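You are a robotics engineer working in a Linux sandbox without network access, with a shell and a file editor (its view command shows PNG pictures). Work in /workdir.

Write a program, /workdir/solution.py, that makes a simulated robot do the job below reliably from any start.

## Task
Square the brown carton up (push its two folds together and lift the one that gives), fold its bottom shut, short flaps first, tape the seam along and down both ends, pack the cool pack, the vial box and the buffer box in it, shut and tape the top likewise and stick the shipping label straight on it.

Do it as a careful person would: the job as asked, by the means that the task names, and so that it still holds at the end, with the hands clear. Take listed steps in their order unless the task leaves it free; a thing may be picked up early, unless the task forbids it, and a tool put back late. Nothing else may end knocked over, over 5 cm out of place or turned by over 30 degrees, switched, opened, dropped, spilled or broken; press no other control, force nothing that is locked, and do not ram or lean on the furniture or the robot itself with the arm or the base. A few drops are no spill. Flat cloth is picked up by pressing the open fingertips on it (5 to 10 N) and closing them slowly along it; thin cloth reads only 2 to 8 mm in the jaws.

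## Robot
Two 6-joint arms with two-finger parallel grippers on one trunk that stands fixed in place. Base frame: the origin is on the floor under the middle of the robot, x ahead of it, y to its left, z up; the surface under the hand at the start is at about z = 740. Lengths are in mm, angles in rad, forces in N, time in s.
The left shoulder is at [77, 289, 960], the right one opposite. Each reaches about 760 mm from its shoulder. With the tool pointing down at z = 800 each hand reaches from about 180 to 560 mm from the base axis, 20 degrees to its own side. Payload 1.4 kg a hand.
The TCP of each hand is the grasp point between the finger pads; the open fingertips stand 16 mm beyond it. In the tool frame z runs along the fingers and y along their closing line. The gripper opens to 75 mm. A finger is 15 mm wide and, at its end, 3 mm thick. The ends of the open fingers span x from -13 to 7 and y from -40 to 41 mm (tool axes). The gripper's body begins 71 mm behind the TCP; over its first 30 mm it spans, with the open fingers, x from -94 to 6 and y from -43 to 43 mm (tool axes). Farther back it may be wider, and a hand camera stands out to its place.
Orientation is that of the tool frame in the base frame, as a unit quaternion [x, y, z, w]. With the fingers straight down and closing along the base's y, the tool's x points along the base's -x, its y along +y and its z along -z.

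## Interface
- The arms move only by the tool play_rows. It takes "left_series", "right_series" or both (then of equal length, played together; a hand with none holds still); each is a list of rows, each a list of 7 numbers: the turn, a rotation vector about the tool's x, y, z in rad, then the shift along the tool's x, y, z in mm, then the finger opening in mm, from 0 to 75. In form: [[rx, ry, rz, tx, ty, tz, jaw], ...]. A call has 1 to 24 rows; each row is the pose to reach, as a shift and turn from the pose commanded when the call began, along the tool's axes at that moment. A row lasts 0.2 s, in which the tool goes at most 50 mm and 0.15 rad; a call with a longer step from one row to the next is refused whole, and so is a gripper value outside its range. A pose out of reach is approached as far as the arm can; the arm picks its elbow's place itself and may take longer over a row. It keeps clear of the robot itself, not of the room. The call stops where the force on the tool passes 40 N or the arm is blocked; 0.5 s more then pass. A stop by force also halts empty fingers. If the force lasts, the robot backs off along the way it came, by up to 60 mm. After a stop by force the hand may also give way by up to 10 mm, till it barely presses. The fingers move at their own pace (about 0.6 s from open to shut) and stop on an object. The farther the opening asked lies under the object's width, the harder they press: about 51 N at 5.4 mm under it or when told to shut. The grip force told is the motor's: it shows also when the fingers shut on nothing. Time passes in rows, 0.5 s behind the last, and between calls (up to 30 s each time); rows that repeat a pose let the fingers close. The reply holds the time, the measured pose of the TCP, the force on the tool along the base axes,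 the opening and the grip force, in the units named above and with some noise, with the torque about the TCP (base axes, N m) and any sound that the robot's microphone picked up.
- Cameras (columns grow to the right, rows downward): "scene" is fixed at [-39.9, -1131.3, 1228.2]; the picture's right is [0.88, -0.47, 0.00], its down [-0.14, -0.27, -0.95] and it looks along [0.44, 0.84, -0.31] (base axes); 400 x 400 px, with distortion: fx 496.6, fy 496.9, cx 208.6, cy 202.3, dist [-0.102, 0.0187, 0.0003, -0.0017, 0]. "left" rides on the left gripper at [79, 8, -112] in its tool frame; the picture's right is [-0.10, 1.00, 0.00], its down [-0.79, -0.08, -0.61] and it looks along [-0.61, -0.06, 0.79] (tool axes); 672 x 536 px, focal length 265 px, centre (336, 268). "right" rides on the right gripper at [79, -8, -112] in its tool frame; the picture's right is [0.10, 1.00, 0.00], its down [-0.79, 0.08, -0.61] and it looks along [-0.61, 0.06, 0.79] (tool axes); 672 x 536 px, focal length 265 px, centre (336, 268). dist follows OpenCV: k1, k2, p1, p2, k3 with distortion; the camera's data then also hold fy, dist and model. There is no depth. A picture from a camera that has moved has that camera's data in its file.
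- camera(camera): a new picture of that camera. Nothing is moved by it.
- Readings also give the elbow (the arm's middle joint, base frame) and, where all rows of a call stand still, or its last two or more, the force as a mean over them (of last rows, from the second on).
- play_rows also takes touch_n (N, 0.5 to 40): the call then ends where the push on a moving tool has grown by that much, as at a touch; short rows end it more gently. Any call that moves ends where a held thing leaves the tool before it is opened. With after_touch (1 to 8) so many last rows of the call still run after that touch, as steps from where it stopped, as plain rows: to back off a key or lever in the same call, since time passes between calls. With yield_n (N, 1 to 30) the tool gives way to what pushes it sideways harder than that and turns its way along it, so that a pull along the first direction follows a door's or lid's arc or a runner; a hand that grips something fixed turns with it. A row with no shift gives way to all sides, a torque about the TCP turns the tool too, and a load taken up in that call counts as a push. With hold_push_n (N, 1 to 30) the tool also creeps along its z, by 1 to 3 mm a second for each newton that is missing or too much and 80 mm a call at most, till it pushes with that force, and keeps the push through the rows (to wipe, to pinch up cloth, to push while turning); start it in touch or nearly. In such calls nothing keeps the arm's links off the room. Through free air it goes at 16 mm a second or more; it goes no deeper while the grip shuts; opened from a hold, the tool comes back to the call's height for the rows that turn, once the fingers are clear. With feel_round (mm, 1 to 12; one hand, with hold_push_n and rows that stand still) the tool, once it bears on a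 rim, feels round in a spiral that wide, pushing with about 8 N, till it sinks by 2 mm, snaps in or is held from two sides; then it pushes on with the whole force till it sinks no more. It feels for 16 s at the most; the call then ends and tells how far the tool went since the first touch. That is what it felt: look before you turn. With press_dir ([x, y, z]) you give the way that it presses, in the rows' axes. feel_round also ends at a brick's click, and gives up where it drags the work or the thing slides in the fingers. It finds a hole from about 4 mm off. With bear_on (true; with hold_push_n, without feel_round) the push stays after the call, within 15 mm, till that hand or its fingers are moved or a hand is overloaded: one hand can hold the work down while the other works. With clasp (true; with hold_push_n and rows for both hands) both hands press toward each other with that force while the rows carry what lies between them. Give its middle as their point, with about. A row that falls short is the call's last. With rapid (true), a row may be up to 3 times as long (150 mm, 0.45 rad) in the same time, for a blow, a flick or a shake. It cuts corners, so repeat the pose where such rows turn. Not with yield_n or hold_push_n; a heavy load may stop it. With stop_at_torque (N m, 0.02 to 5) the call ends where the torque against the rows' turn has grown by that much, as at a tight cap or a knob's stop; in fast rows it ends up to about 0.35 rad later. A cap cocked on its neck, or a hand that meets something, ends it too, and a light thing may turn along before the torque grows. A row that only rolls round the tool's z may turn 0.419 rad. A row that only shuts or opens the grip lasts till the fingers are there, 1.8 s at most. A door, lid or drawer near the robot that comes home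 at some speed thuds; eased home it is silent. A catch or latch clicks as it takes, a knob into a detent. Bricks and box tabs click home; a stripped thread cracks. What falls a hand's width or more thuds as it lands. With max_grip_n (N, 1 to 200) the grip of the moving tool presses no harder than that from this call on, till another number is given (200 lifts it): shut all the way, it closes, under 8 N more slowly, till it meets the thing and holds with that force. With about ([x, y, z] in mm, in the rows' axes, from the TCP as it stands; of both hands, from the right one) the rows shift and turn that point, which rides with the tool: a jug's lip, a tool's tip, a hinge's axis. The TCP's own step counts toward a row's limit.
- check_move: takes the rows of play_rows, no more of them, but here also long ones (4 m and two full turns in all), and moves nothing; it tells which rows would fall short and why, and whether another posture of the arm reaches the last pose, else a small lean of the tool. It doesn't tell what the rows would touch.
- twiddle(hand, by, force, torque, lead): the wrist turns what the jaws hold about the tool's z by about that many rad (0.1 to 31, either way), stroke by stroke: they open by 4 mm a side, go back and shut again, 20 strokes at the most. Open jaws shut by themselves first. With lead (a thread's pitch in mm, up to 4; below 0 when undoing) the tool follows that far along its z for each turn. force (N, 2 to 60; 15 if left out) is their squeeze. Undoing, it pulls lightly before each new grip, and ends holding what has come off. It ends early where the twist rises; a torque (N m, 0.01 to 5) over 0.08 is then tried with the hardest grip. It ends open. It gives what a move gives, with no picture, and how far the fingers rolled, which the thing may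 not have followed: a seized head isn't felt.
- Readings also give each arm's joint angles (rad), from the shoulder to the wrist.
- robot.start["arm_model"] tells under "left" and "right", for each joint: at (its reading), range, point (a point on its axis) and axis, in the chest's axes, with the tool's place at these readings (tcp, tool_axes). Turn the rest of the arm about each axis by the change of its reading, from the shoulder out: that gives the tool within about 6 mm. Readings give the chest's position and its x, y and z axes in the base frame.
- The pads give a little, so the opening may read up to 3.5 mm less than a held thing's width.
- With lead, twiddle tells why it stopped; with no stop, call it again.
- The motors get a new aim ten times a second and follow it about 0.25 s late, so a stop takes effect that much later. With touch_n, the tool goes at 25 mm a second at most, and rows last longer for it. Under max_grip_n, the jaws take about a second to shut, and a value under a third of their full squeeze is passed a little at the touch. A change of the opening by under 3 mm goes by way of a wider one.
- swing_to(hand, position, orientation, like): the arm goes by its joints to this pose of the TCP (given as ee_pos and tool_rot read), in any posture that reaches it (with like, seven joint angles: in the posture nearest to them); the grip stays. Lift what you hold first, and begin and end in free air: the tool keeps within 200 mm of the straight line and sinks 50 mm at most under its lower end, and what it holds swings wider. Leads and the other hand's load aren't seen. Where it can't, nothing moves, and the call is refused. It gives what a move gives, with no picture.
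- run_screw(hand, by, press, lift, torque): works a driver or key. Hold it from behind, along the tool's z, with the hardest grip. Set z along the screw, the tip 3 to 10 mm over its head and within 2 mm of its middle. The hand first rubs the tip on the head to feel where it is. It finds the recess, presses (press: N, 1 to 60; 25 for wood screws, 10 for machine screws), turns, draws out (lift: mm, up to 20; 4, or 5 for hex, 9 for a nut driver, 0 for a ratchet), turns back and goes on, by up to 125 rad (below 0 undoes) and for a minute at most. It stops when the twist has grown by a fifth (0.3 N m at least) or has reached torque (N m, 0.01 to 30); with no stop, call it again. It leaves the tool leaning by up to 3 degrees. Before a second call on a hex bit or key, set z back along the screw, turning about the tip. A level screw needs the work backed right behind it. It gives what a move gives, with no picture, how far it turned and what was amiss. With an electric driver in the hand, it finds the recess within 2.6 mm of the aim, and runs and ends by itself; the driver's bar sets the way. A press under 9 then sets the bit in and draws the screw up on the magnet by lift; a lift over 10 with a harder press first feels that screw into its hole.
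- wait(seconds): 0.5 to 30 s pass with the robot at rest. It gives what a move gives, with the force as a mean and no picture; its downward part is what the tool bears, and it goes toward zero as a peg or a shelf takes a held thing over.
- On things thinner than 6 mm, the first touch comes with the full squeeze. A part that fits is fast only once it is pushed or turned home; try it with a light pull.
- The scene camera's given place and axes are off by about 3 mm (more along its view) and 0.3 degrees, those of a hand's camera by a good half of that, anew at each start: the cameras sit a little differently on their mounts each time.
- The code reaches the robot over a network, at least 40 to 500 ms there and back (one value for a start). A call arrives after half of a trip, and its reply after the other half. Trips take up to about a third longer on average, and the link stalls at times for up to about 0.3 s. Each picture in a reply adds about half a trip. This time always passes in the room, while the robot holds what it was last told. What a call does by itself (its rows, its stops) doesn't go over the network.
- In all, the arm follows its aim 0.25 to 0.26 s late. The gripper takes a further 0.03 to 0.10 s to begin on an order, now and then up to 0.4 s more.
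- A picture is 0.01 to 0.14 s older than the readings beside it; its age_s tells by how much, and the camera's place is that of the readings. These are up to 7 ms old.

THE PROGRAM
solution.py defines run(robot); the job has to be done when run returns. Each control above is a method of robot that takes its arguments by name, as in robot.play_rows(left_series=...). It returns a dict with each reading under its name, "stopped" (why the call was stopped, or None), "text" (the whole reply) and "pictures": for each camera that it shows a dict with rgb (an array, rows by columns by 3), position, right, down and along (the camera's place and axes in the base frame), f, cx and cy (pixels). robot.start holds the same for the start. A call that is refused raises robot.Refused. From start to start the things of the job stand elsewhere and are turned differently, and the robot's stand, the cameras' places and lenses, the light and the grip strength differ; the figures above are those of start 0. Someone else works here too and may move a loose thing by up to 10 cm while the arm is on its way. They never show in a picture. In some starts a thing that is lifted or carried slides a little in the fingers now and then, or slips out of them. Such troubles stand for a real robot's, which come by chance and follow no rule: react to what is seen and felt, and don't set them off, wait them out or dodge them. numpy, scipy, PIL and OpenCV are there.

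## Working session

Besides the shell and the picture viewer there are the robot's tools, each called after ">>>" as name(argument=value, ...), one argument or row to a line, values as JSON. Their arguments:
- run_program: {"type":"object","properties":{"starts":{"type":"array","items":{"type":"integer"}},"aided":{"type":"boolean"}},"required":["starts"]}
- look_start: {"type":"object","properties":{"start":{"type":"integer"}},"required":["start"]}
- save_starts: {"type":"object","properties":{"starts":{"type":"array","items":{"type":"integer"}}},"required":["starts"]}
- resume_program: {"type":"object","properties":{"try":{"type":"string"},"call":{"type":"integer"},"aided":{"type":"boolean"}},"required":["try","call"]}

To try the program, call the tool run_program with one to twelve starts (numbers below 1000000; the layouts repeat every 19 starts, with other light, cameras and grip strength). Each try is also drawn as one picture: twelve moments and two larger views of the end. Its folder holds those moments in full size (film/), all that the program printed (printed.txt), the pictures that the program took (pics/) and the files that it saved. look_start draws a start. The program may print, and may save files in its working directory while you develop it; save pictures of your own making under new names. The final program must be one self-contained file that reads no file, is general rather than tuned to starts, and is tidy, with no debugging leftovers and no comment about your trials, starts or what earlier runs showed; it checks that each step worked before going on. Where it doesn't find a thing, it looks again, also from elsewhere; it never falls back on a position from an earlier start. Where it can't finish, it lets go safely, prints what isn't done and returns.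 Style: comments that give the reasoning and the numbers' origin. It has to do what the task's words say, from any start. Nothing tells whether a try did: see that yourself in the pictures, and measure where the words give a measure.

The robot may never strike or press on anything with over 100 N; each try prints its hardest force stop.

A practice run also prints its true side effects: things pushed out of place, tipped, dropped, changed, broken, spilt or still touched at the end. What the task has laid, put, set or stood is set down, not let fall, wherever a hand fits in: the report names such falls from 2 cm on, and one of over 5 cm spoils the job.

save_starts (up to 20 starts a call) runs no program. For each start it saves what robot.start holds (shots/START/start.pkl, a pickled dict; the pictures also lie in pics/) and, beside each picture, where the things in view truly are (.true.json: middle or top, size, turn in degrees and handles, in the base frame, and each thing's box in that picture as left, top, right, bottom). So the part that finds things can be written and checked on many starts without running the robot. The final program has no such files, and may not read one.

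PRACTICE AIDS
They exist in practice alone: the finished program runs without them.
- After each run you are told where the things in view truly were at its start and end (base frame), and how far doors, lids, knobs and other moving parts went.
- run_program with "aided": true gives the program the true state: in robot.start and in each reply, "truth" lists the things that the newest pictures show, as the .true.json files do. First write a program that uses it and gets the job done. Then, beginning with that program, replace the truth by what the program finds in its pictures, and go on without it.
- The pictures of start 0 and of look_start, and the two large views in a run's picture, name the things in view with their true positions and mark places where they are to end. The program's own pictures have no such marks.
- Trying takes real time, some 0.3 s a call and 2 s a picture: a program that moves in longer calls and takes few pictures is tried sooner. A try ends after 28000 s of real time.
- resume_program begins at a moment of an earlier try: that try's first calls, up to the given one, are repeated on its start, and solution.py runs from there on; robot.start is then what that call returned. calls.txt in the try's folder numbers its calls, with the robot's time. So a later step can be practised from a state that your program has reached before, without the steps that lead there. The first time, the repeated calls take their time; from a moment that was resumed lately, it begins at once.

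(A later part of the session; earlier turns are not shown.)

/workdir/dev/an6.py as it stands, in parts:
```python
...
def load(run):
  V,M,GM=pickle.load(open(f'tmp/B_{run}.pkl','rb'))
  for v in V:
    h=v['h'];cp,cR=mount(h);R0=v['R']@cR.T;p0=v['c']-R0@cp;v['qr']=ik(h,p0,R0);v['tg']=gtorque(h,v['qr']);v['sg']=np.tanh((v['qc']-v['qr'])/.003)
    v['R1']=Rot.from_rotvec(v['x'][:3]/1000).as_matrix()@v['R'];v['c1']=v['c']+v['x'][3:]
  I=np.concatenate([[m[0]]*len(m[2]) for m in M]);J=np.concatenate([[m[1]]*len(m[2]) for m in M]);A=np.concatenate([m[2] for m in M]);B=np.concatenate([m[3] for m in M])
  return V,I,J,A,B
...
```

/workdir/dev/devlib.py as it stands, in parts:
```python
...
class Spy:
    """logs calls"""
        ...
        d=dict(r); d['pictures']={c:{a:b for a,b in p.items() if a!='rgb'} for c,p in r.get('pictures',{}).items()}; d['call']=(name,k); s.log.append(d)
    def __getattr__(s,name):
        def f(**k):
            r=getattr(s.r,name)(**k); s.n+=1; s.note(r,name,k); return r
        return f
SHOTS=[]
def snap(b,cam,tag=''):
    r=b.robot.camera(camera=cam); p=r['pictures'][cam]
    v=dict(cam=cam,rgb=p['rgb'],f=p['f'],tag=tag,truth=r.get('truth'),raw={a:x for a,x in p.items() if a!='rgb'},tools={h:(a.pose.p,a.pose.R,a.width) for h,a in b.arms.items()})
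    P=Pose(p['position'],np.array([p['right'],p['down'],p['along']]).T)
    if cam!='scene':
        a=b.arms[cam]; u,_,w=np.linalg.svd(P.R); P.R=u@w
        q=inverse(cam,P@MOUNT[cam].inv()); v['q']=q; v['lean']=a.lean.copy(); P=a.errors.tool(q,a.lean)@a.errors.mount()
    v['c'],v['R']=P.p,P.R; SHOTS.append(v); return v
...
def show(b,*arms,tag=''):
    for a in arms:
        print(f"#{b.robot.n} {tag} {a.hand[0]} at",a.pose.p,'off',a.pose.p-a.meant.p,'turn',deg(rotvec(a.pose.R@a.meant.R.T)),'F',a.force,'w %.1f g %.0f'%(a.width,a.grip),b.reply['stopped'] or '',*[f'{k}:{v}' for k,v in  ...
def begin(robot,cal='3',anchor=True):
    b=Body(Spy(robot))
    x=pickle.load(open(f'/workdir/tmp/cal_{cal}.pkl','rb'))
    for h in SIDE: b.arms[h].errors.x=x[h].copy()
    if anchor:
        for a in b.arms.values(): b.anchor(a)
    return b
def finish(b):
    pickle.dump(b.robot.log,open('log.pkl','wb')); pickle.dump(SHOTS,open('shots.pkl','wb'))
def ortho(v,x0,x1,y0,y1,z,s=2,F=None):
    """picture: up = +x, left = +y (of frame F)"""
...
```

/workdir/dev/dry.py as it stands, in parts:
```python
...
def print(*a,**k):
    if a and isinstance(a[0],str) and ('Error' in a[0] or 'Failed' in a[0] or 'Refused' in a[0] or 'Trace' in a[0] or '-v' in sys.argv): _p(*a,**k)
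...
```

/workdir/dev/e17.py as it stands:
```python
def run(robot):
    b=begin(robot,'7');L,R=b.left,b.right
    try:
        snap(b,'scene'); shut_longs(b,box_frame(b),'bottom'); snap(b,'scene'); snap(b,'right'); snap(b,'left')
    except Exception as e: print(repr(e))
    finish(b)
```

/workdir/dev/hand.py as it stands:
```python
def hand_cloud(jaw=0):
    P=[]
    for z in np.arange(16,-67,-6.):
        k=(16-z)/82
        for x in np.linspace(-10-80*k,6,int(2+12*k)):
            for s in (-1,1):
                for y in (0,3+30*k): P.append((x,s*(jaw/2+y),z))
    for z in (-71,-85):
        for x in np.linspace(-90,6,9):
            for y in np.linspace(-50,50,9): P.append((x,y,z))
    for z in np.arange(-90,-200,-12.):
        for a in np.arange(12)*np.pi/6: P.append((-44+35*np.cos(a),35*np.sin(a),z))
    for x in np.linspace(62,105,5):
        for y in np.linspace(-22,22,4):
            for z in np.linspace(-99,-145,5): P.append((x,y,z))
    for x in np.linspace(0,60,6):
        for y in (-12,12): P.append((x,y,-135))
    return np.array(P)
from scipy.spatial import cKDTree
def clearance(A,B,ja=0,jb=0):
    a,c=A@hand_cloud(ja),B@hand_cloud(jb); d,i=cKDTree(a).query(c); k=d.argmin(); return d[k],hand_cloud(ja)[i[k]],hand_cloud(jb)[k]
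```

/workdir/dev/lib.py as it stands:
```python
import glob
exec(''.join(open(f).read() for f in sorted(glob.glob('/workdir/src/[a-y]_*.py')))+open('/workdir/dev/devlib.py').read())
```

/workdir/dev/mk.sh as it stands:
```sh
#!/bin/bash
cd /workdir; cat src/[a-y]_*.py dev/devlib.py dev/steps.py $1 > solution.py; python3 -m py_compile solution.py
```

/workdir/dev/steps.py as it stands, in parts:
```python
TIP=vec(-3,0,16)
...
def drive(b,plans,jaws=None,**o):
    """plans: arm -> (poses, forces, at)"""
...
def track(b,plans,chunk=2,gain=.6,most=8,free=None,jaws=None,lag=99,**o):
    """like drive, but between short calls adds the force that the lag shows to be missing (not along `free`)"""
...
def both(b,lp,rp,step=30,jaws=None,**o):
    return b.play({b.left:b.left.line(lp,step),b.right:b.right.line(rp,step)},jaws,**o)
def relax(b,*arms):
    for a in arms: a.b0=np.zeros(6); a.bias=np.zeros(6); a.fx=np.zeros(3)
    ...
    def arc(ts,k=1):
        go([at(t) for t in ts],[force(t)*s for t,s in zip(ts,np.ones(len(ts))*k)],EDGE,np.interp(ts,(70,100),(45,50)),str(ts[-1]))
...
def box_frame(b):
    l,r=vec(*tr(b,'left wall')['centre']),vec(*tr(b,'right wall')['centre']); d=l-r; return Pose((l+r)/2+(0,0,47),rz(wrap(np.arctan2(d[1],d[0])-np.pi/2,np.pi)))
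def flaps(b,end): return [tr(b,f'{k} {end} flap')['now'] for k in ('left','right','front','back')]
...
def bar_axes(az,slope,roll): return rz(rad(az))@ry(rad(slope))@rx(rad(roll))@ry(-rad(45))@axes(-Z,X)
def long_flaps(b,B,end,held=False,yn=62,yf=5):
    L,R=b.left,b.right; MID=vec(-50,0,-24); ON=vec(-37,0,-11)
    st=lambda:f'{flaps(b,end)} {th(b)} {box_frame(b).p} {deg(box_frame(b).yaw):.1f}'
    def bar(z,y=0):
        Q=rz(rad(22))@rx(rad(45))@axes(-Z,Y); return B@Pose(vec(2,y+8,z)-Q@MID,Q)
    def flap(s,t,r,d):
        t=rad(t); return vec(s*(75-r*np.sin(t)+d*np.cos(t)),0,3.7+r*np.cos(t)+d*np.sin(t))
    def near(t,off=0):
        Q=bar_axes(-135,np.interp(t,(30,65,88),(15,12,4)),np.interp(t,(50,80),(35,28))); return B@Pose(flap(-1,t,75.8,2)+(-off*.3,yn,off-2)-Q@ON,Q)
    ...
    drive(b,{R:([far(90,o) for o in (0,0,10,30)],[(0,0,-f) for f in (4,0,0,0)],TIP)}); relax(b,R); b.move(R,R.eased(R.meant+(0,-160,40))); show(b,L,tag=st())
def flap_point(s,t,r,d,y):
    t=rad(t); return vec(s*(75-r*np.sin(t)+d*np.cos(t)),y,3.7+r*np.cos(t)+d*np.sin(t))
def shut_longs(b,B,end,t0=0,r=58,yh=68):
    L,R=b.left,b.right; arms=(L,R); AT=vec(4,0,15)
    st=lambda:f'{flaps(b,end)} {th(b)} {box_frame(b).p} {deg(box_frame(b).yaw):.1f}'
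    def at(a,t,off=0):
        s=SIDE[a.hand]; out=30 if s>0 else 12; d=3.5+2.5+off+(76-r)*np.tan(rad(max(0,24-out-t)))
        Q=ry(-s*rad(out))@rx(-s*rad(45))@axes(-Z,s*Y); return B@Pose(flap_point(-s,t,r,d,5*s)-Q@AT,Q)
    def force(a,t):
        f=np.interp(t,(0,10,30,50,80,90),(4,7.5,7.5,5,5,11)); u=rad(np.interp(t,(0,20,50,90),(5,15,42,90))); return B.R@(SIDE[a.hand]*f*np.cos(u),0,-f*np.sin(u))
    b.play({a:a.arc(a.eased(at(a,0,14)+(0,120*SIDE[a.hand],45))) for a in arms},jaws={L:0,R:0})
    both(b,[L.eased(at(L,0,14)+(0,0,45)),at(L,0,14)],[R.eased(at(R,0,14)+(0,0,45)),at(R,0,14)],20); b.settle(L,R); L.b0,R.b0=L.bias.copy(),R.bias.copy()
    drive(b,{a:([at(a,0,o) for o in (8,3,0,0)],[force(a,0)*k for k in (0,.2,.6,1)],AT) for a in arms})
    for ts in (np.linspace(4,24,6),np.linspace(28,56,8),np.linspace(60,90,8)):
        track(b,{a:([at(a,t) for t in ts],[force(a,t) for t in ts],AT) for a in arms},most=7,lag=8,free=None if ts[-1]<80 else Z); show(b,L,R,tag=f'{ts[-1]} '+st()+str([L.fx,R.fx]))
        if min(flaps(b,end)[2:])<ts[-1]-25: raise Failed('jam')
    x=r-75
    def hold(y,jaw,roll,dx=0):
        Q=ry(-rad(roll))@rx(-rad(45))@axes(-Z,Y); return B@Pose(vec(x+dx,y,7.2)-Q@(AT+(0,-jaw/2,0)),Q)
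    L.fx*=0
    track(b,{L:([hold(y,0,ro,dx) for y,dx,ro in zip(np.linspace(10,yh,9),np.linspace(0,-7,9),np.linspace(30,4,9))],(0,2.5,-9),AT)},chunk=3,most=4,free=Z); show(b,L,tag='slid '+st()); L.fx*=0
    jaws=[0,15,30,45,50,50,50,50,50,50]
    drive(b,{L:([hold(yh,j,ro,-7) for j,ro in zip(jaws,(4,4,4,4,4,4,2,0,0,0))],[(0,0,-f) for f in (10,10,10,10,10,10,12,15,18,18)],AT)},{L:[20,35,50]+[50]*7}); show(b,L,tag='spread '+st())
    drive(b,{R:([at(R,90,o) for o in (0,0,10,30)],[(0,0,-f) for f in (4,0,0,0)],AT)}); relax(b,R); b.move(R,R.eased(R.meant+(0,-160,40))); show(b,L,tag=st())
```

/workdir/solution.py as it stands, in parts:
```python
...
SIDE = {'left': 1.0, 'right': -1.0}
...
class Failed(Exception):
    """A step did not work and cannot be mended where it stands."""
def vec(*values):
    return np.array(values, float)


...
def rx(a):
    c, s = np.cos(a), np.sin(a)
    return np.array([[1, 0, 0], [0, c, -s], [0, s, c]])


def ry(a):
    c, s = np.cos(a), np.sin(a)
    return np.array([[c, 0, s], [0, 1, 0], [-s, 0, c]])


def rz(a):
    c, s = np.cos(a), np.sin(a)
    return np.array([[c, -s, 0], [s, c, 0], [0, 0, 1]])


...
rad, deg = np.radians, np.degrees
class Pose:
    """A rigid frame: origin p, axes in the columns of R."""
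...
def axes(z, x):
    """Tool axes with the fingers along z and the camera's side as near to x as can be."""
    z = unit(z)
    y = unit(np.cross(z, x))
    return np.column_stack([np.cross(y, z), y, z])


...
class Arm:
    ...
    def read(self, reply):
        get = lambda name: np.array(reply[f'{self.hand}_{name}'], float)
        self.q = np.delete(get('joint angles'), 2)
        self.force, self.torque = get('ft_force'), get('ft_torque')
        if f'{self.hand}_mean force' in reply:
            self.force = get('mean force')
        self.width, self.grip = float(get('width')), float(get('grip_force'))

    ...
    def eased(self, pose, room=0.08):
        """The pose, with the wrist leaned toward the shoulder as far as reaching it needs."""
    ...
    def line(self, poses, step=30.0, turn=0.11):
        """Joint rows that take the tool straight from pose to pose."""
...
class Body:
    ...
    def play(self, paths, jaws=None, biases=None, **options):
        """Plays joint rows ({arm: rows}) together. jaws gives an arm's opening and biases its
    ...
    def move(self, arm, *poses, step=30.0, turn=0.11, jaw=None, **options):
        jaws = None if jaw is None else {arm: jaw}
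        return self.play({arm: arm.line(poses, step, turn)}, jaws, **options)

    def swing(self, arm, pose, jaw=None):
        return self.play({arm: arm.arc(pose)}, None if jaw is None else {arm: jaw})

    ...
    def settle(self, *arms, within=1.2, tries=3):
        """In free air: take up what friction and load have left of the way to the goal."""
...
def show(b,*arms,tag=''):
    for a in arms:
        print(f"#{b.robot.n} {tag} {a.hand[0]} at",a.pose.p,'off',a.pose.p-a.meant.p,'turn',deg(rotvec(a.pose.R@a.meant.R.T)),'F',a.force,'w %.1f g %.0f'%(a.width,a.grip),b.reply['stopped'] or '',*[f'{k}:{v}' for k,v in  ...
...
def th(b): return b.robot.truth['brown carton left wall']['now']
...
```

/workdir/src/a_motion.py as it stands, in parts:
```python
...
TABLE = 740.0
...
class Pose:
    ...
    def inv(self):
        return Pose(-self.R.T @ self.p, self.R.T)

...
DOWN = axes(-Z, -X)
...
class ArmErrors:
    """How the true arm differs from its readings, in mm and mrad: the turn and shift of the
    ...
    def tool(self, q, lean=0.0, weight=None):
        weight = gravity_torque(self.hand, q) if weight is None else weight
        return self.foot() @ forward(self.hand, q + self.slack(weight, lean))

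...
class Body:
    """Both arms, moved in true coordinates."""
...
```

```bash
cd /workdir; python3 - <<'E'
s=open('dev/steps.py').read()
s=s[:s.index('def flap_point')]
i=s.index('def long_flaps')
s=s[:i]+'''def flap_point(s,t,r,d,y):
    t=rad(t); return vec(s*(75-r*np.sin(t)+d*np.cos(t)),y,3.7+r*np.cos(t)+d*np.sin(t))
ON=vec(-37,0,-11)
def long_flaps(b,B,end,held=False,yn=60,yf=-14):
    L,R=b.left,b.right; MID=vec(-50,0,-24); AT={L:ON,R:vec(6,14,-12)}
    st=lambda:f'{flaps(b,end)} {th(b)} {box_frame(b).p} {deg(box_frame(b).yaw):.1f}'
    def bar(z,y=0):
        Q=rz(rad(22))@rx(rad(45))@axes(-Z,Y); return B@Pose(vec(2,y+8,z)-Q@MID,Q)
    def at(a,t,off=0):
        if a is L: Q=bar_axes(-135,np.interp(t,(30,70,88),(15,11,4)),np.interp(t,(50,80),(35,28)))
        else: Q=ry(-rad(43))@rx(rad(40))@axes(-Z,-Y)
        s=-SIDE[a.hand]; return B@Pose(flap_point(s,t,75.8,2,yn if a is L else yf)+(s*off*.3,0,off)-Q@AT[a],Q)
    def force(a,t):
        return B.R@(SIDE[a.hand]*np.interp(t,(0,12,30,50,75),(2,4.5,3,1.5,0)),0,-np.interp(t,(0,30,50,75,90),(8,8,6,6,16 if a is L else 5)))
    def go(ts,*arms):
        drive(b,{a:([at(a,t) for t in ts],[force(a,t) for t in ts],AT[a]) for a in arms}); show(b,*arms,tag=f'{ts[-1]} '+st())
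        if any(flaps(b,end)[2+(a is R)]<ts[-1]-25 for a in arms): raise Failed('jam')
    def touch(*arms): drive(b,{a:([at(a,0,o) for o in (8,3,0,0,0)],[force(a,0)*k*vec(k,1,1) for k in (0,.1,.4,.7,1)],AT[a]) for a in arms}); print('touch',st())
    if held:
        b.play({R:R.arc(R.eased(bar(85,-170))),L:L.arc(L.eased(at(L,0,25)+(0,90,10)))},jaws={L:0,R:0})
        both(b,[L.eased(at(L,0,22)+(0,20,0)),at(L,0,14)],[R.eased(bar(75,-30)),bar(45)],20); b.settle(L,R); L.b0,R.b0=L.bias.copy(),R.bias.copy()
        zs=np.linspace(40,-18,10); drive(b,{R:([bar(z) for z in zs],[(0,0,-f) for f in np.interp(zs,(-18,25),(9,0))],MID)}); show(b,R,tag=st())
        touch(L); go(np.linspace(2,44,13),L)
        b.play({R:R.line([bar(0),bar(12,-5),bar(16,-110),R.eased(bar(30,-190)),R.eased(bar(85,-200))],15)},biases={R:np.zeros(6)}); relax(b,R); print('bar out',st())
        b.swing(R,R.eased(at(R,0,30)+(0,-110,15))); b.move(R,R.eased(at(R,0,30)),at(R,0,14),step=20); b.settle(R); R.b0=R.bias.copy()
        touch(R); go(np.linspace(2,44,10),R)
    else:
        b.play({a:a.arc(a.eased(at(a,0,30)+(0,100*SIDE[a.hand],15))) for a in (L,R)},jaws={L:0,R:0})
        both(b,[L.eased(at(L,0,30)),at(L,0,14)],[R.eased(at(R,0,30)),at(R,0,14)],20); b.settle(L,R); L.b0,R.b0=L.bias.copy(),R.bias.copy()
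        touch(L,R); go(np.linspace(2,20,6),L,R); go(np.linspace(24,44,6),L,R)
    go(np.linspace(48,76,8),L,R)
    ts=np.r_[np.linspace(78,90,6),90,90]; drive(b,{L:([at(L,t) for t in ts],[force(L,t) for t in ts],ON),R:([at(R,min(t,82)) for t in ts],(0,0,-4),AT[R])}); print(st())
    drive(b,{R:([at(R,82,o) for o in (0,5,15,30)],[(0,0,-f) for f in (2,0,0,0)],TIP)}); relax(b,R); b.move(R,R.eased(R.meant+(0,-160,40))); show(b,L,tag=st())
'''
open('dev/steps.py','w').write(s)
E
sed -i 's/shut_longs/long_flaps/' dev/e17.py
cat > dev/chk.sh <<'E'
#!/bin/bash
# chk.sh EXP RUN IDX : build, dry-run, rebuild
cd /workdir; dev/mk.sh $1; sed -i "s/raise Failed('jam')/pass/" solution.py; python3 dev/dry.py $2 $3 $4 2>&1 | tail -30; dev/mk.sh $1
E
chmod +x dev/chk.sh; dev/chk.sh dev/e17.py 037_start7 14
```

```text
dry ok, t=25
```

>>> resume_program(
  try="037_start7",
  call=88,
  aided=true,
)

```text
start 7: the program ran to its end; ended at 203 s after 12 calls; force stops 0; side effects: sample carton back bottom is still touched; sample carton front bottom is still touched; picture: runs/042_start7/film.png
truly, at the start (base frame, mm): brown carton middle [415.0, 75.0, 742.0], turned -90.0 degrees; cool pack middle [554.0, 380.0, 752.0], turned 157.0 degrees; brown carton inside top [370.0, 75.0, 818.0], turned -90.0 degrees; vial box middle [370.0, 260.0, 760.0], turned -2.0 degrees; buffer box middle [502.0, 255.0, 758.0], turned -47.0 degrees; shipping label middle [600.0, -225.0, 815.0], turned -90.0 degrees; brown carton back bottom flap middle [326.0, -75.0, 751.0], turned to 0.0 degrees (shut 90.0, open 0.0); brown carton left bottom flap middle [330.0, 110.0, 748.0], turned to 0.0 degrees (shut 90.0, open 0.0); brown carton back wall middle [415.0, -75.0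, 751.0], turned to 178.0 degrees (shut 90.0, open 0.0); brown carton front bottom flap middle [326.0, 75.0, 742.0], turned to 0.0 degrees (shut 90.0, open 0.0); brown carton left wall middle [415.0, 110.0, 748.0], turned to 2.0 degrees (shut 90.0, open 0.0); brown carton back top flap middle [504.0, -75.0, 751.0], turned to 0.0 degrees (shut 90.0, open 0.0); brown carton left top flap middle [500.0, 110.0, 748.0], turned to 0.0 degrees (shut 90.0, open 0.0); brown carton front top flap middle [504.0, 75.0, 742.0], turned to 0.0 degrees (shut 90.0, open 0.0); red tape gun middle [439.0, -351.0, 769.0], turned 10.0 degrees; label feeder middle [626.0, -225.0, 777.0], turned -90.0 degrees
truly, at the end (base frame, mm): brown carton middle [316.0, -1.0, 866.0], turned -93.0 degrees; cool pack middle [554.0, 380.0, 752.0], turned 157.0 degrees; brown carton inside top [393.0, -5.0, 911.0], turned -93.0 degrees; vial box middle [300.0, 448.0, 760.0], turned 0.0 degrees; buffer box middle [429.0, 452.0, 758.0], turned 1.0 degrees; brown carton back bottom flap middle [451.0, -4.0, 950.0], turned to 30.7 degrees (shut 90.0, open 0.0); brown carton front bottom flap middle [343.0, -2.0, 945.0], turned to 43.9 degrees (shut 90.0, open 0.0); brown carton left bottom flap middle [398.0, 70.0, 913.0], turned to 89.7 degrees (shut 90.0, open 0.0); brown carton right bottom flap middle [388.0, -77.0, 912.0], turned to 90.9 degrees (shut 90.0, open 0.0); brown carton back wall middle [470.0, -5.0, 866.0], turned to 88.5 degrees (shut 90.0, open 0.0); brown carton left wall middle [399.0, 109.0, 866.0], turned to 91.5 degrees (shut 90.0, open 0.0); brown carton right wall middle [387.0, -115.0, 866.0], turned to 91.5 degrees (shut 90.0, open 0.0); brown carton back top flap middle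 [467.0, -5.0, 778.0], turned to 4.5 degrees (shut 90.0, open 0.0); brown carton front top flap middle [314.0, -1.0, 778.0], turned to -2.8 degrees (shut 90.0, open 0.0); brown carton left top flap middle [399.0, 109.0, 781.0], turned to 0.0 degrees (shut 90.0, open 0.0); label feeder middle [626.0, -225.0, 777.0], turned -90.0 degrees
truly, parts that move: brown carton back bottom flap turns from 90 (shut) to 0 (open) degrees: 0 at the start, -1.2 to 30.7 on the way, 30.7 at the end; brown carton left bottom flap turns from 90 (shut) to 0 (open) degrees: 0 at the start, 0 to 89.8 on the way, 89.7 at the end; brown carton back wall turns from 90 (shut) to 0 (open) degrees: 178 at the start, 88.5 to 178 on the way, 88.5 at the end; brown carton front bottom flap turns from 90 (shut) to 0 (open) degrees: 0 at the start, 0 to 49.7 on the way, 43.9 at the end; brown carton left wall turns from 90 (shut) to 0 (open) degrees: 2 at the start, 2 to 91.5 on the way, 91.5 at the end; brown carton back top flap turns from 90 (shut) to 0 (open) degrees: 0 at the start, 0 to 4.5 on the way, 4.5 at the end; brown carton left top flap turns from 90 (shut) to 0 (open) degrees: 0 at the start, 0 to 0 on the way, 0 at the end; brown carton front top flap turns from 90 (shut) to 0 (open) degrees: 0 at the start, -2.8 to 2 on the way, -2.8 at the end
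touch [89.7, 90.9, 3.0, -1.2] 89.4 [388.5  -1.  913. ] 0.3
#10 20.0 [89.7, 90.9, 21.3, 12.9] 89.4 [388.  -1. 913.] 0.0 l at [303.8  41.  990.4] off [-0.1  0.9 -4. ] turn [1.2 0.6 0.3] F [-6.6  0.5  6.4] w 0.0 g 40 
#10 20.0 [89.7, 90.9, 21.3, 12.9] 89.4 [388.  -1. 913.] 0.0 r at [456.1  -3.5 989.9] off [ 2.8 -1.  -4.2] turn [ 0.  -0.3 -0.4] F [5.9 0.5 6.7] w 0.1 g 44 
#11 44.0 [89.7, 90.9, 49.7, 25.7] 89.8 [383.5  -1.  913. ] -0.3 l at [330.3  39.9 972.2] off [-0.8 -0.5 -7. ] turn [1.3 0.8 0.1] F [-8.2  0.4  2.8] w 0.0 g 40 
#11 44.0 [89.7, 90.9, 49.7, 25.7] 89.8 [383.5  -1.  913. ] -0.3 r at [436.   -4.2 986. ] off [ 9.9 -1.6  7.9] turn [ 1.2 -2.6 -0.9] F [5.1 1.7 6.5] w 0.1 g 44 
#12 76.0 [89.7, 90.9, 44.0, 30.7] 91.5 [393.  -3. 913.] -3.1 l at [339.5  36.9 981.9] off [-15.   -2.8  34.2] turn [-2.9  1.7 -1.1] F [-13.6   5.4  17.3] w 0.0 g 40 
#12 76.0 [89.7, 90.9, 44.0, 30.7] 91.5 [393.  -3. 913.] -3.1 r at [436.9  -4.6 983.4] off [32.6 -1.9 40.9] turn [ 4.3 -9.2 -4. ] F [ 6.7 -1.7  8.2] w 0.1 g 43 
Failed('jam')
```

```bash
cd /workdir; python3 - <<'E'
import pickle
log=pickle.load(open(f'runs/042_start7/log.pkl','rb'))
for d in log[-2:]: print(d['text'][:300]); print('...'); print([l for l in d['text'].split('\n') if not l.startswith(('left_','right_','chest','t:'))][:6])
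E
```

```text
t: 200.0
left_ee_pos: [327.0, 36.9, 972.5]
left_tool_rot: [-0.211, 0.908, -0.341, -0.124]
left_ft_force: [-8.2, 0.4, 2.8]
left_ft_torque: [0.24, -0.14, 0.11]
left_width: 0.0
left_grip_force: 40.5
left_joint angles: [0.41, 0.251, 0.0, 1.82, 0.815, 0.866, 0.96]
left_elbow: [138.5, 266.6, 1217.3]
right
...
["left joints allow a turn about the tool's z of: [3.142, -1.047]", "right joints allow a turn about the tool's z of: [3.142, -0.873]"]
t: 202.4
left_ee_pos: [335.6, 34.4, 981.4]
left_tool_rot: [-0.228, 0.887, -0.35, -0.199]
left_ft_force: [-13.6, 5.4, 17.3]
left_ft_torque: [1.09, -1.45, 1.01]
left_width: 0.0
left_grip_force: 40.2
left_joint angles: [0.377, 0.37, 0.0, 1.686, 0.965, 0.749, 0.934]
left_elbow: [168.0, 254.7, 1206.0]
ri
...
["left joints allow a turn about the tool's z of: [3.142, -1.047]", "right joints allow a turn about the tool's z of: [3.142, -1.047]"]
```

View /workdir/runs/042_start7/film.png

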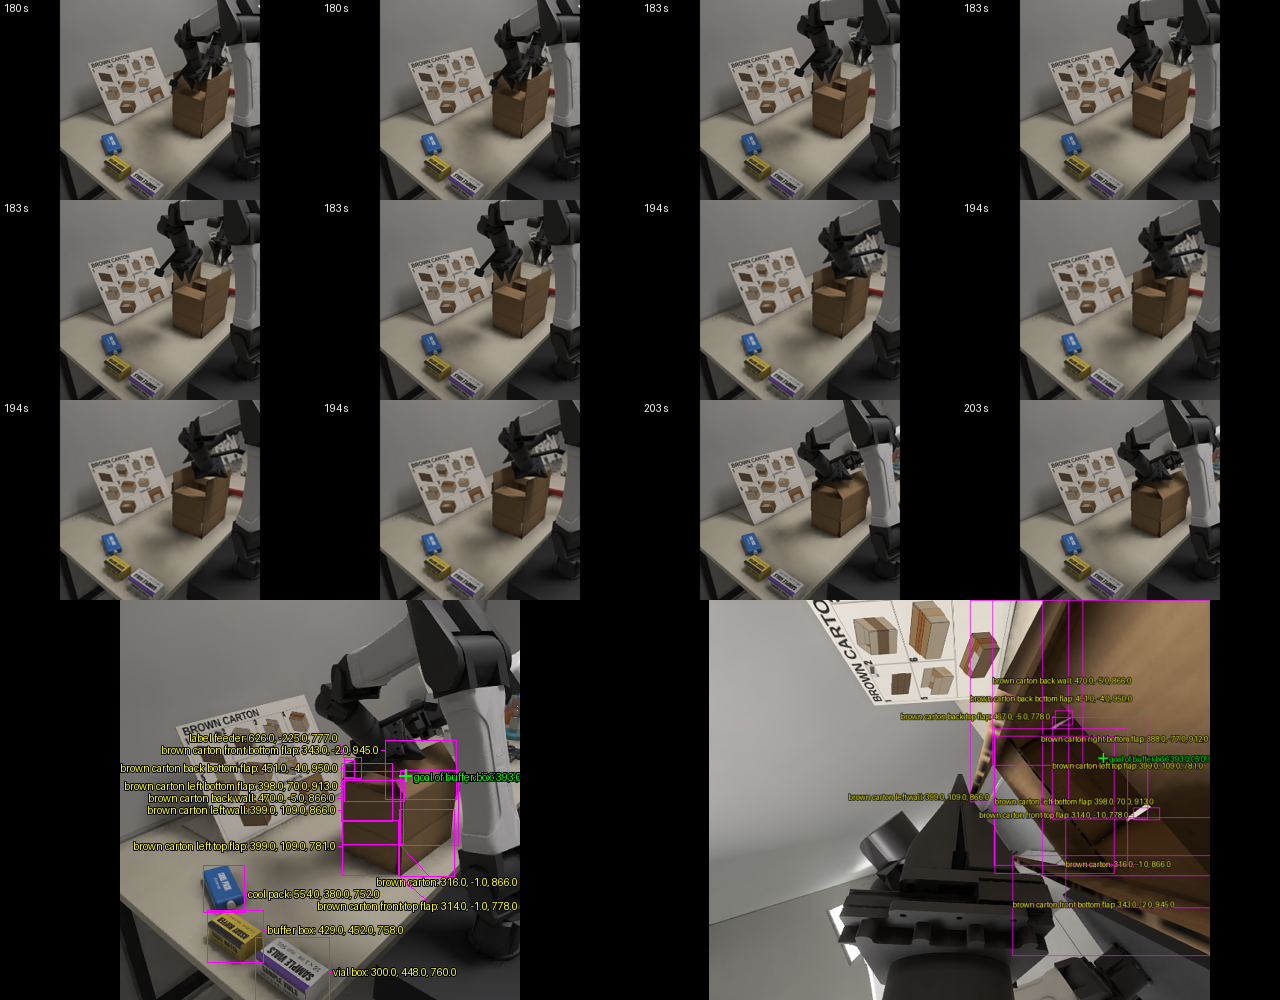

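```bash
cd /workdir; cat > tmp/r1.py <<'E'
exec(open('/workdir/dev/lib.py').read()); exec(open('/workdir/dev/hand.py').read()); exec(open('/workdir/dev/steps.py').read())
log=pickle.load(open('/workdir/runs/042_start7/log.pkl','rb')); cal=pickle.load(open('/workdir/tmp/cal_7.pkl','rb'))
def flapcloud(s,t): return np.array([flap_point(s,t,r,d,y) for r in np.linspace(30,75.8,12) for d in (0,3.5) for y in np.linspace(-110,110,56)])
for d,B,tn,tf in ((log[-2],Pose((383.5,-1,913),rz(rad(-.3))),49.7,25.7),(log[-1],Pose((393,-3,913),rz(rad(-3.1))),44,30.7)):
    P={}
    for h in SIDE:
        E=ArmErrors(h); E.x=cal[h]; P[h]=B.inv()@E.tool(np.delete(d[h+'_joint angles'],2)); c=hand_cloud()
        for s,t in ((-1,tn),(1,tf)):
            F=flapcloud(s,t); dist,i=cKDTree(F).query(P[h]@c); k=dist.argmin(); print(h,s,'%.1f'%dist[k],'tool',c[k],'flap',F[i[k]])
    print(clearance(P['left'],P['right']))
E
python3 tmp/r1.py
```

```text
left -1 1.3 tool [-33.4  -0.   -8. ] flap [-22.6  58.   52.7]
left 1 11.0 tool [-90.  -12.5 -71. ] flap [ 42.1 110.   72. ]
right -1 16.9 tool [  6.  50. -71.] flap [-19.5 -54.   55.4]
right 1 1.8 tool [-7.9  7.4  4. ] flap [47.1  6.  69.8]
(np.float64(30.569137858543442), array([  6., -50., -71.]), array([-86.1,  -0. , -62. ]))
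left -1 0.6 tool [-52.  25. -44.] flap [-22.3 102.   58.2]
left 1 5.3 tool [-90.  -12.5 -71. ] flap [ 36.3 110.   68.9]
right -1 1.6 tool [  6.  50. -71.] flap [-27.8 -46.   57.7]
right 1 1.5 tool [-7.9  7.4  4. ] flap [38.4 10.  65.3]
(np.float64(19.396773920304934), array([  6. , -16.2, -20. ]), array([-74.4,  27.1, -50. ]))
```

```bash
cd /workdir; cat > tmp/r1.py <<'E'
exec(open('/workdir/dev/lib.py').read()); exec(open('/workdir/dev/hand.py').read()); exec(open('/workdir/dev/steps.py').read())
def flapcloud(s,t): return cKDTree(np.array([flap_point(s,t,r,d,y) for r in np.linspace(30,75.8,12) for d in (0,3.5) for y in np.linspace(-110,110,56)]))
c=hand_cloud()
def near(t,yn,az,sl):
    Q=bar_axes(az,np.interp(t,(45,72,88),(sl,12,4)),np.interp(t,(50,80),(35,28))); return Pose(flap_point(-1,t,75.8,2,yn)+(0,0,-3)-Q@ON,Q)
def far(t,bk):
    Q=ry(-rad(np.interp(t,(45,72),(bk,43))))@rx(rad(40))@axes(-Z,-Y); return Pose(flap_point(1,t,75.8,2,-14)-Q@vec(6,12,-14),Q)
pairs=((44,0),(44,15),(44,25),(44,35),(55,35),(55,45),(65,50),(75,60))
for yn,az,sl in ((60,-135,15),(70,-135,15),(70,-135,19),(70,-128,17),(64,-125,16)):
    print(yn,az,sl,['%.0f'%flapcloud(1,tf).query(near(tn,yn,az,sl)@c)[0].min() for tn,tf in pairs])
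for bk in (43,35):
    print(bk,['%.0f'%flapcloud(-1,tn).query(far(tf,bk)@c)[0].min() for tf,tn in pairs])
E
python3 tmp/r1.py
```

```text
60 -135 15 ['37', '23', '18', '13', '2', '2', '1', '2']
70 -135 15 ['37', '23', '20', '15', '6', '2', '2', '2']
70 -135 19 ['42', '28', '23', '19', '5', '3', '1', '2']
70 -128 17 ['42', '28', '25', '23', '8', '6', '2', '0']
64 -125 16 ['42', '29', '24', '23', '8', '6', '1', '1']
43 ['21', '8', '3', '2', '1', '3', '1', '1']
35 ['32', '17', '10', '6', '2', '6', '2', '1']
```

```bash
cd /workdir; python3 - <<'E'
s=open('dev/steps.py').read()
s=s.replace("held=False,yn=60,yf=-14","held=False,yn=68,yf=-10").replace("R:vec(6,14,-12)}","R:vec(6,10,-16)}")
s=s.replace("Q=bar_axes(-135,np.interp(t,(30,70,88),(15,11,4)),np.interp(t,(50,80),(35,28)))","Q=bar_axes(np.interp(t,(65,88),(-128,-135)),np.interp(t,(45,72,88),(17,12,4)),np.interp(t,(50,80),(35,28)))")
s=s.replace("else: Q=ry(-rad(43))@rx(rad(40))","else: Q=ry(-rad(np.interp(t,(45,72),(39,43))))@rx(rad(40))")
s=s.replace("np.interp(t,(0,12,30,50,75),(2,4.5,3,1.5,0)),0,-np.interp(t,(0,30,50,75,90),(8,8,6,6,16 if a is L else 5)))","np.interp(t,(0,12,30,50,75),(2,4.5+(a is R),3+(a is R),2,0)),0,-np.interp(t,(0,30,50,75,90),(8,8,6,6,16 if a is L else 5))-(a is R))")
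s=s.replace("""        drive(b,{a:([at(a,t) for t in ts],[force(a,t) for t in ts],AT[a]) for a in arms}); show(b,*arms,tag=f'{ts[-1]} '+st())
        if any""","""        track(b,{a:([at(a,t) for t in ts],[force(a,t) for t in ts],AT[a]) for a in arms},chunk=3,gain=.5,most=4,free=Z); show(b,*arms,tag=f'{ts[-1]} '+st()+str([a.fx for a in arms]))
        if any""")
s=s.replace("go(np.linspace(48,76,8),L,R)","go(np.linspace(48,76,9),L,R); L.fx*=0; R.fx*=0")
open('dev/steps.py','w').write(s)
E
dev/chk.sh dev/e17.py 037_start7 14
```

```text
dry ok, t=28
```

>>> resume_program(
  try="037_start7",
  call=88,
  aided=true,
)

```text
start 7: the program ran to its end; ended at 214 s after 22 calls; force stops 0; side effects: sample carton back bottom is still touched; sample carton front bottom is still touched; picture: runs/043_start7/film.png
truly, at the start (base frame, mm): brown carton middle [415.0, 75.0, 742.0], turned -90.0 degrees; cool pack middle [554.0, 380.0, 752.0], turned 157.0 degrees; brown carton inside top [370.0, 75.0, 818.0], turned -90.0 degrees; vial box middle [370.0, 260.0, 760.0], turned -2.0 degrees; buffer box middle [502.0, 255.0, 758.0], turned -47.0 degrees; shipping label middle [600.0, -225.0, 815.0], turned -90.0 degrees; brown carton back bottom flap middle [326.0, -75.0, 751.0], turned to 0.0 degrees (shut 90.0, open 0.0); brown carton left bottom flap middle [330.0, 110.0, 748.0], turned to 0.0 degrees (shut 90.0, open 0.0); brown carton back wall middle [415.0, -75.0, 751.0], turned to 178.0 degrees (shut 90.0, open 0.0); brown carton front bottom flap middle [326.0, 75.0, 742.0], turned to 0.0 degrees (shut 90.0, open 0.0); brown carton left wall middle [415.0, 110.0, 748.0], turned to 2.0 degrees (shut 90.0, open 0.0); brown carton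 back top flap middle [504.0, -75.0, 751.0], turned to 0.0 degrees (shut 90.0, open 0.0); brown carton left top flap middle [500.0, 110.0, 748.0], turned to 0.0 degrees (shut 90.0, open 0.0); brown carton front top flap middle [504.0, 75.0, 742.0], turned to 0.0 degrees (shut 90.0, open 0.0); red tape gun middle [439.0, -351.0, 769.0], turned 10.0 degrees; label feeder middle [626.0, -225.0, 777.0], turned -90.0 degrees
truly, at the end (base frame, mm): brown carton middle [312.0, 0.0, 866.0], turned -90.0 degrees; cool pack middle [554.0, 380.0, 752.0], turned 157.0 degrees; brown carton inside top [389.0, 0.0, 911.0], turned -90.0 degrees; vial box middle [300.0, 448.0, 760.0], turned 0.0 degrees; buffer box middle [429.0, 452.0, 758.0], turned 1.0 degrees; shipping label middle [600.0, -225.0, 815.0], turned -90.0 degrees; brown carton front bottom flap middle [350.0, 0.0, 917.0], turned to 90.0 degrees (shut 90.0, open 0.0); brown carton left bottom flap middle [389.0, 73.0, 912.0], turned to 92.1 degrees (shut 90.0, open 0.0); brown carton back bottom flap middle [428.0, -1.0, 917.0], turned to 90.5 degrees (shut 90.0, open 0.0); brown carton left wall middle [389.0, 111.0, 866.0], turned to 89.5 degrees (shut 90.0, open 0.0); brown carton right bottom flap middle [389.0, -75.0, 912.0], turned to 92.5 degrees (shut 90.0, open 0.0); brown carton right wall middle [389.0, -113.0, 867.0], turned to 89.5 degrees (shut 90.0, open 0.0); brown carton back wall middle [466.0, -1.0, 866.0], turned to 90.5 degrees (shut 90.0, open 0.0); brown carton front top flap middle [311.0, 0.0, 778.0], turned to -1.2 degrees (shut 90.0, open 0.0); brown carton left top flap middle [389.0, 111.0, 781.0], turned to 0.0 degrees (shut 90.0, open 0.0); brown carton back top flap middle [465.0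, -2.0, 778.0], turned to 1.8 degrees (shut 90.0, open 0.0)
truly, parts that move: brown carton back bottom flap turns from 90 (shut) to 0 (open) degrees: 0 at the start, -1.5 to 90.5 on the way, 90.5 at the end; brown carton left bottom flap turns from 90 (shut) to 0 (open) degrees: 0 at the start, 0 to 92.1 on the way, 92.1 at the end; brown carton back wall turns from 90 (shut) to 0 (open) degrees: 178 at the start, 90.5 to 178 on the way, 90.5 at the end; brown carton front bottom flap turns from 90 (shut) to 0 (open) degrees: 0 at the start, 0 to 90 on the way, 90 at the end; brown carton left wall turns from 90 (shut) to 0 (open) degrees: 2 at the start, 2 to 89.5 on the way, 89.5 at the end; brown carton back top flap turns from 90 (shut) to 0 (open) degrees: 0 at the start, 0 to 1.8 on the way, 1.8 at the end; brown carton left top flap turns from 90 (shut) to 0 (open) degrees: 0 at the start, 0 to 0 on the way, 0 at the end; brown carton front top flap turns from 90 (shut) to 0 (open) degrees: 0 at the start, -1.9 to 0 on the way, -1.2 at the end
touch [89.7, 90.9, 2.6, -1.5] 89.4 [388.5  -1.  913. ] 0.3
#11 20.0 [89.7, 90.9, 21.8, 14.7] 89.4 [388.5  -1.  913. ] 0.3[array([ 0.1, -0.8,  0. ]), array([-1.5, -0.7,  0. ])] l at [306.   45.4 988.7] off [-0.3  1.3 -4.3] turn [0.8 0.9 0.5] F [-6.1 -0.2  5.5] w 0.0 g 40 
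#11 20.0 [89.7, 90.9, 21.8, 14.7] 89.4 [388.5  -1.  913. ] 0.3[array([ 0.1, -0.8,  0. ]), array([-1.5, -0.7,  0. ])] r at [457.    4.4 986.7] off [ 4.6  0.3 -1.6] turn [ 0.5 -1.  -0.4] F [5.5 0.  9.1] w 0.1 g 44 
#13 44.0 [89.7, 90.9, 45.7, 53.6] 89.5 [390.  -1. 913.] 0.0[array([ 0.1, -1.1,  0. ]), array([-0.6, -0.3,  0. ])] l at [333.8  44.4 971.9] off [ 0.3  0.2 -5.2] turn [0.9 0.8 0.3] F [-6.   0.8  3. ] w 0.0 g 40 
#13 44.0 [89.7, 90.9, 45.7, 53.6] 89.5 [390.  -1. 913.] 0.0[array([ 0.1, -1.1,  0. ]), array([-0.6, -0.3,  0. ])] r at [418.9   3.4 960.2] off [ -6.3  -0.6 -12.1] turn [-0.8  1.2  0.2] F [3.3 1.7 6. ] w 0.1 g 43 
#16 76.0 [89.7, 90.9, 77.5, 78.0] 89.5 [388.5  -1.  913. ] 0.3[array([ 1.4, -1.3,  0. ]), array([-2.5, -1. ,  0. ])] l at [351.2  44.5 943.7] off [-4.4 -1.1 -3.3] turn [0.3 1.6 0. ] F [-4.3  0.8  4.7] w 0.0 g 40 
#16 76.0 [89.7, 90.9, 77.5, 78.0] 89.5 [388.5  -1.  913. ] 0.3[array([ 1.4, -1.3,  0. ]), array([-2.5, -1. ,  0. ])] r at [408.8   3.9 938.8] off [5.4 0.  1.3] turn [ 0.9 -1.7 -0.9] F [-1.6 -2.2  8.5] w 0.1 g 44 
[91.5, 91.8, 90.0, 90.4] 89.5 [389.  -1. 913.] 0.0
#19 [92.1, 92.5, 90.0, 90.5] 89.5 [389.  -1. 913.] 0.0 l at [349.8  49.3 931.5] off [-8.2  0.9 -1.1] turn [ 1.2  2.5 -0.3] F [-4.4 -0.7 17.8] w 0.0 g 41
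```

```bash
cd /workdir; python3 - <<'E'
s=open('dev/devlib.py').read()
s=s.replace("""        def f(**k):
            r=getattr""","""        def f(**k):
            s.keep(); r=getattr""")
s=s.replace("""    def __getattr__(s,name):""","""    body=None; base=0
    def keep(s):
        if s.body: STATES[s.base+s.n]={h:{k:np.copy(v) for k,v in vars(a).items() if k in('aim','goal','lean','bias','jaw','b0','fx')} for h,a in s.body.arms.items()}|{'truth':dict(s.truth),'memo':dict(MEMO)}
    def __getattr__(s,name):""")
s=s.replace("SHOTS=[]","SHOTS=[]; STATES={}; MEMO={}")
s=s.replace("""def begin(robot,cal='3',anchor=True):
    b=Body(Spy(robot))""","""def begin(robot,cal='3',anchor=True,call=0,run=None):
    b=Body(Spy(robot)); b.robot.body=b; b.robot.base=call
    if run:
        S=pickle.load(open(f'/workdir/runs/{run}/states.pkl','rb'))[call]; anchor=False
        for h,a in b.arms.items(): vars(a).update(S[h]); a.jaw=float(a.jaw)
        b.robot.truth=S['truth']|b.robot.truth; MEMO.update(S['memo'])""")
s=s.replace("def finish(b):\n","def finish(b):\n    b.robot.keep(); pickle.dump(STATES,open('states.pkl','wb')); print('last call',b.robot.base+b.robot.n)\n")
s=s.replace("#{b.robot.n} ","#{b.robot.base+b.robot.n} ")
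open('dev/devlib.py','w').write(s)
E
ls tmp/*.png | head -80; ls runs/043_start7/pics | tail
```

```text
tmp/all_left.png
tmp/all_right.png
tmp/all_scene.png
tmp/m.png
tmp/m2.png
tmp/max_left.png
tmp/max_right.png
tmp/s0_left.png
tmp/s0_right.png
tmp/s0_scene.png
121_scene.json
121_scene.png
140_scene.json
140_scene.png
141_right.json
141_right.png
142_left.json
142_left.png
```

```bash
cd /workdir; cat > dev/e18.py <<'E'
def gun_frame(b):
    t=b.robot.truth['red tape gun']; return Pose((*t['centre'][:2],TABLE),rz(rad(t['yaw'])))
def run(robot):
    b=begin(robot,'7',call=88);L,R=b.left,b.right
    try:
        snap(b,'scene'); long_flaps(b,box_frame(b),'bottom'); print('hold',b.robot.base+b.robot.n)
        P=Pose((470,-340,930),rz(rad(10))@DOWN); b.swing(R,R.eased(P),jaw=75); snap(b,'right'); G=gun_frame(b)
        for p,yaw,back in (((40,-18,130),0,0),((150,-18,90),0,10),((120,-110,80),50,30),((120,60,80),-50,30),((-40,-18,80),0,10)):
            b.swing(R,R.eased(G@Pose(p,rz(rad(yaw))@ry(-rad(back))@DOWN),.25)); snap(b,'right')
    except Exception as e: print(repr(e))
    finish(b)
E
dev/chk.sh dev/e18.py 037_start7 14
```

```text
dry ok, t=49
```

>>> resume_program(
  try="037_start7",
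  call=88,
  aided=true,
)

```text
start 7: the program ran to its end; ended at 236 s after 32 calls; force stops 0; side effects: sample carton back bottom is still touched; sample carton front bottom is still touched; picture: runs/044_start7/film.png
truly, at the start (base frame, mm): brown carton middle [415.0, 75.0, 742.0], turned -90.0 degrees; cool pack middle [554.0, 380.0, 752.0], turned 157.0 degrees; brown carton inside top [370.0, 75.0, 818.0], turned -90.0 degrees; vial box middle [370.0, 260.0, 760.0], turned -2.0 degrees; buffer box middle [502.0, 255.0, 758.0], turned -47.0 degrees; shipping label middle [600.0, -225.0, 815.0], turned -90.0 degrees; brown carton back bottom flap middle [326.0, -75.0, 751.0], turned to 0.0 degrees (shut 90.0, open 0.0); brown carton left bottom flap middle [330.0, 110.0, 748.0], turned to 0.0 degrees (shut 90.0, open 0.0); brown carton back wall middle [415.0, -75.0, 751.0], turned to 178.0 degrees (shut 90.0, open 0.0); brown carton front bottom flap middle [326.0, 75.0, 742.0], turned to 0.0 degrees (shut 90.0, open 0.0); brown carton left wall middle [415.0, 110.0, 748.0], turned to 2.0 degrees (shut 90.0, open 0.0); brown carton back top flap middle [504.0, -75.0, 751.0], turned to 0.0 degrees (shut 90.0, open 0.0); brown carton left top flap middle [500.0, 110.0, 748.0], turned to 0.0 degrees (shut 90.0, open 0.0); brown carton front top flap middle [504.0, 75.0, 742.0], turned to 0.0 degrees (shut 90.0, open 0.0); red tape gun middle [439.0, -351.0, 769.0], turned 10.0 degrees; label feeder middle [626.0, -225.0, 777.0], turned -90.0 degrees
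truly, at the end (base frame, mm): brown carton middle [313.0, 0.0, 866.0], turned -90.0 degrees; cool pack middle [554.0, 380.0, 752.0], turned 157.0 degrees; brown carton inside top [390.0, 0.0, 911.0], turned -90.0 degrees; vial box middle [300.0, 448.0, 760.0], turned 0.0 degrees; buffer box middle [429.0, 452.0, 758.0], turned 1.0 degrees; shipping label middle [600.0, -225.0, 815.0], turned -90.0 degrees; brown carton front bottom flap middle [352.0, 0.0, 917.0], turned to 90.4 degrees (shut 90.0, open 0.0); brown carton left bottom flap middle [390.0, 73.0, 911.0], turned to 92.5 degrees (shut 90.0, open 0.0); red tape gun middle [439.0, -351.0, 769.0], turned 10.0 degrees; brown carton back bottom flap middle [429.0, -2.0, 917.0], turned to 90.5 degrees (shut 90.0, open 0.0); brown carton left wall middle [390.0, 111.0, 866.0], turned to 89.3 degrees (shut 90.0, open 0.0); brown carton right bottom flap middle [390.0, -74.0, 911.0], turned to 93.1 degrees (shut 90.0, open 0.0); brown carton back wall middle [467.0, -2.0, 866.0], turned to 90.7 degrees (shut 90.0, open 0.0); brown carton front top flap middle [312.0, 0.0, 778.0], turned to -2.0 degrees (shut 90.0, open 0.0); brown carton left top flap middle [390.0, 111.0, 781.0], turned to 0.0 degrees (shut 90.0, open 0.0); brown carton right wall middle [390.0, -113.0, 866.0], turned to 89.3 degrees (shut 90.0, open 0.0)
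truly, parts that move: brown carton back bottom flap turns from 90 (shut) to 0 (open) degrees: 0 at the start, -0.6 to 90.5 on the way, 90.5 at the end; brown carton left bottom flap turns from 90 (shut) to 0 (open) degrees: 0 at the start, 0 to 92.5 on the way, 92.5 at the end; brown carton back wall turns from 90 (shut) to 0 (open) degrees: 178 at the start, 90.5 to 178 on the way, 90.7 at the end; brown carton front bottom flap turns from 90 (shut) to 0 (open) degrees: 0 at the start, 0 to 90.5 on the way, 90.4 at the end; brown carton left wall turns from 90 (shut) to 0 (open) degrees: 2 at the start, 2 to 89.5 on the way, 89.3 at the end; brown carton back top flap turns from 90 (shut) to 0 (open) degrees: 0 at the start, 0 to 0 on the way, 0 at the end; brown carton left top flap turns from 90 (shut) to 0 (open) degrees: 0 at the start, 0 to 0 on the way, 0 at the end; brown carton front top flap turns from 90 (shut) to 0 (open) degrees: 0 at the start, -2 to 0 on the way, -2 at the end
touch [89.7, 90.9, 3.1, -0.6] 89.2 [388.5  -1.  913. ] 0.3
#99 20.0 [89.7, 90.9, 21.4, 15.9] 89.4 [388.  -1. 913.] 0.0[array([-0.2, -0.5,  0. ]), array([-0.8, -0.3,  0. ])] l at [305.9  44.7 989.1] off [-0.3  0.6 -4. ] turn [0.9 1.1 0.6] F [-6.   0.1  4.7] w 0.0 g 41 
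#99 20.0 [89.7, 90.9, 21.4, 15.9] 89.4 [388.  -1. 913.] 0.0[array([-0.2, -0.5,  0. ]), array([-0.8, -0.3,  0. ])] r at [457.1   4.1 986.6] off [ 4.7 -0.  -1.7] turn [ 0.6 -1.  -0.5] F [5.6 0.5 7. ] w 0.1 g 43 
#101 44.0 [89.7, 90.9, 44.9, 53.1] 89.5 [389.  -1. 913.] 0.0[array([-0.1, -0.7,  0. ]), array([0.5, 0.2, 0. ])] l at [332.8  44.  972.3] off [-0.6 -0.2 -4.8] turn [1.  0.7 0.4] F [-6.2  2.6  5.7] w 0.0 g 41 
#101 44.0 [89.7, 90.9, 44.9, 53.1] 89.5 [389.  -1. 913.] 0.0[array([-0.1, -0.7,  0. ]), array([0.5, 0.2, 0. ])] r at [418.3   3.  959.9] off [ -7.   -1.  -12.4] turn [-0.6  1.5  0.5] F [4.1 1.4 5.4] w 0.1 g 44 
#104 76.0 [89.7, 90.9, 76.2, 76.4] 89.5 [388.5  -1.  913. ] -0.3[array([ 1. , -0.6,  0. ]), array([-1.7, -0.3,  0. ])] l at [351.1  44.3 944.8] off [-4.6 -1.3 -2.1] turn [ 0.6  1.5 -0.1] F [-6.6  1.8  4.9] w 0.0 g 40 
#104 76.0 [89.7, 90.9, 76.2, 76.4] 89.5 [388.5  -1.  913. ] -0.3[array([ 1. , -0.6,  0. ]), array([-1.7, -0.3,  0. ])] r at [409.5   3.9 940. ] off [6.1 0.1 2.5] turn [ 1.2 -1.6 -0.5] F [ 1.7 -0.3  8.3] w 0.1 g 44 
[91.8, 92.2, 90.3, 90.5] 89.4 [389.  -1. 913.] 0.0
#107 [92.4, 93.0, 90.4, 90.5] 89.4 [389.5  -1.  913. ] -0.3 l at [349.2  48.9 931.5] off [-8.8  0.5 -1.1] turn [1.5 2.6 0.1] F [-5.3  1.3 18.1] w 0.0 g 40 
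hold 107
last call 120
```

```bash
cd /workdir; ls runs/044_start7/pics; f=$(ls runs/044_start7/pics/*right.png | tail -5); python3 - $f <<'E'
import sys,cv2,numpy as np
ims=[cv2.imread(f)[:330,120:560][::-1,::-1] for f in sys.argv[1:]]
ims=[cv2.resize(i,None,fx=1.6,fy=1.6,interpolation=cv2.INTER_CUBIC) for i in ims[:4]]
cv2.imwrite('/workdir/tmp/m.png',np.vstack([np.hstack(ims[:2]),np.hstack(ims[2:])]))
E
```

```text
121_scene.json
121_scene.png
143_right.json
143_right.png
145_right.json
145_right.png
147_right.json
147_right.png
149_right.json
149_right.png
152_right.json
152_right.png
154_right.json
154_right.png
```

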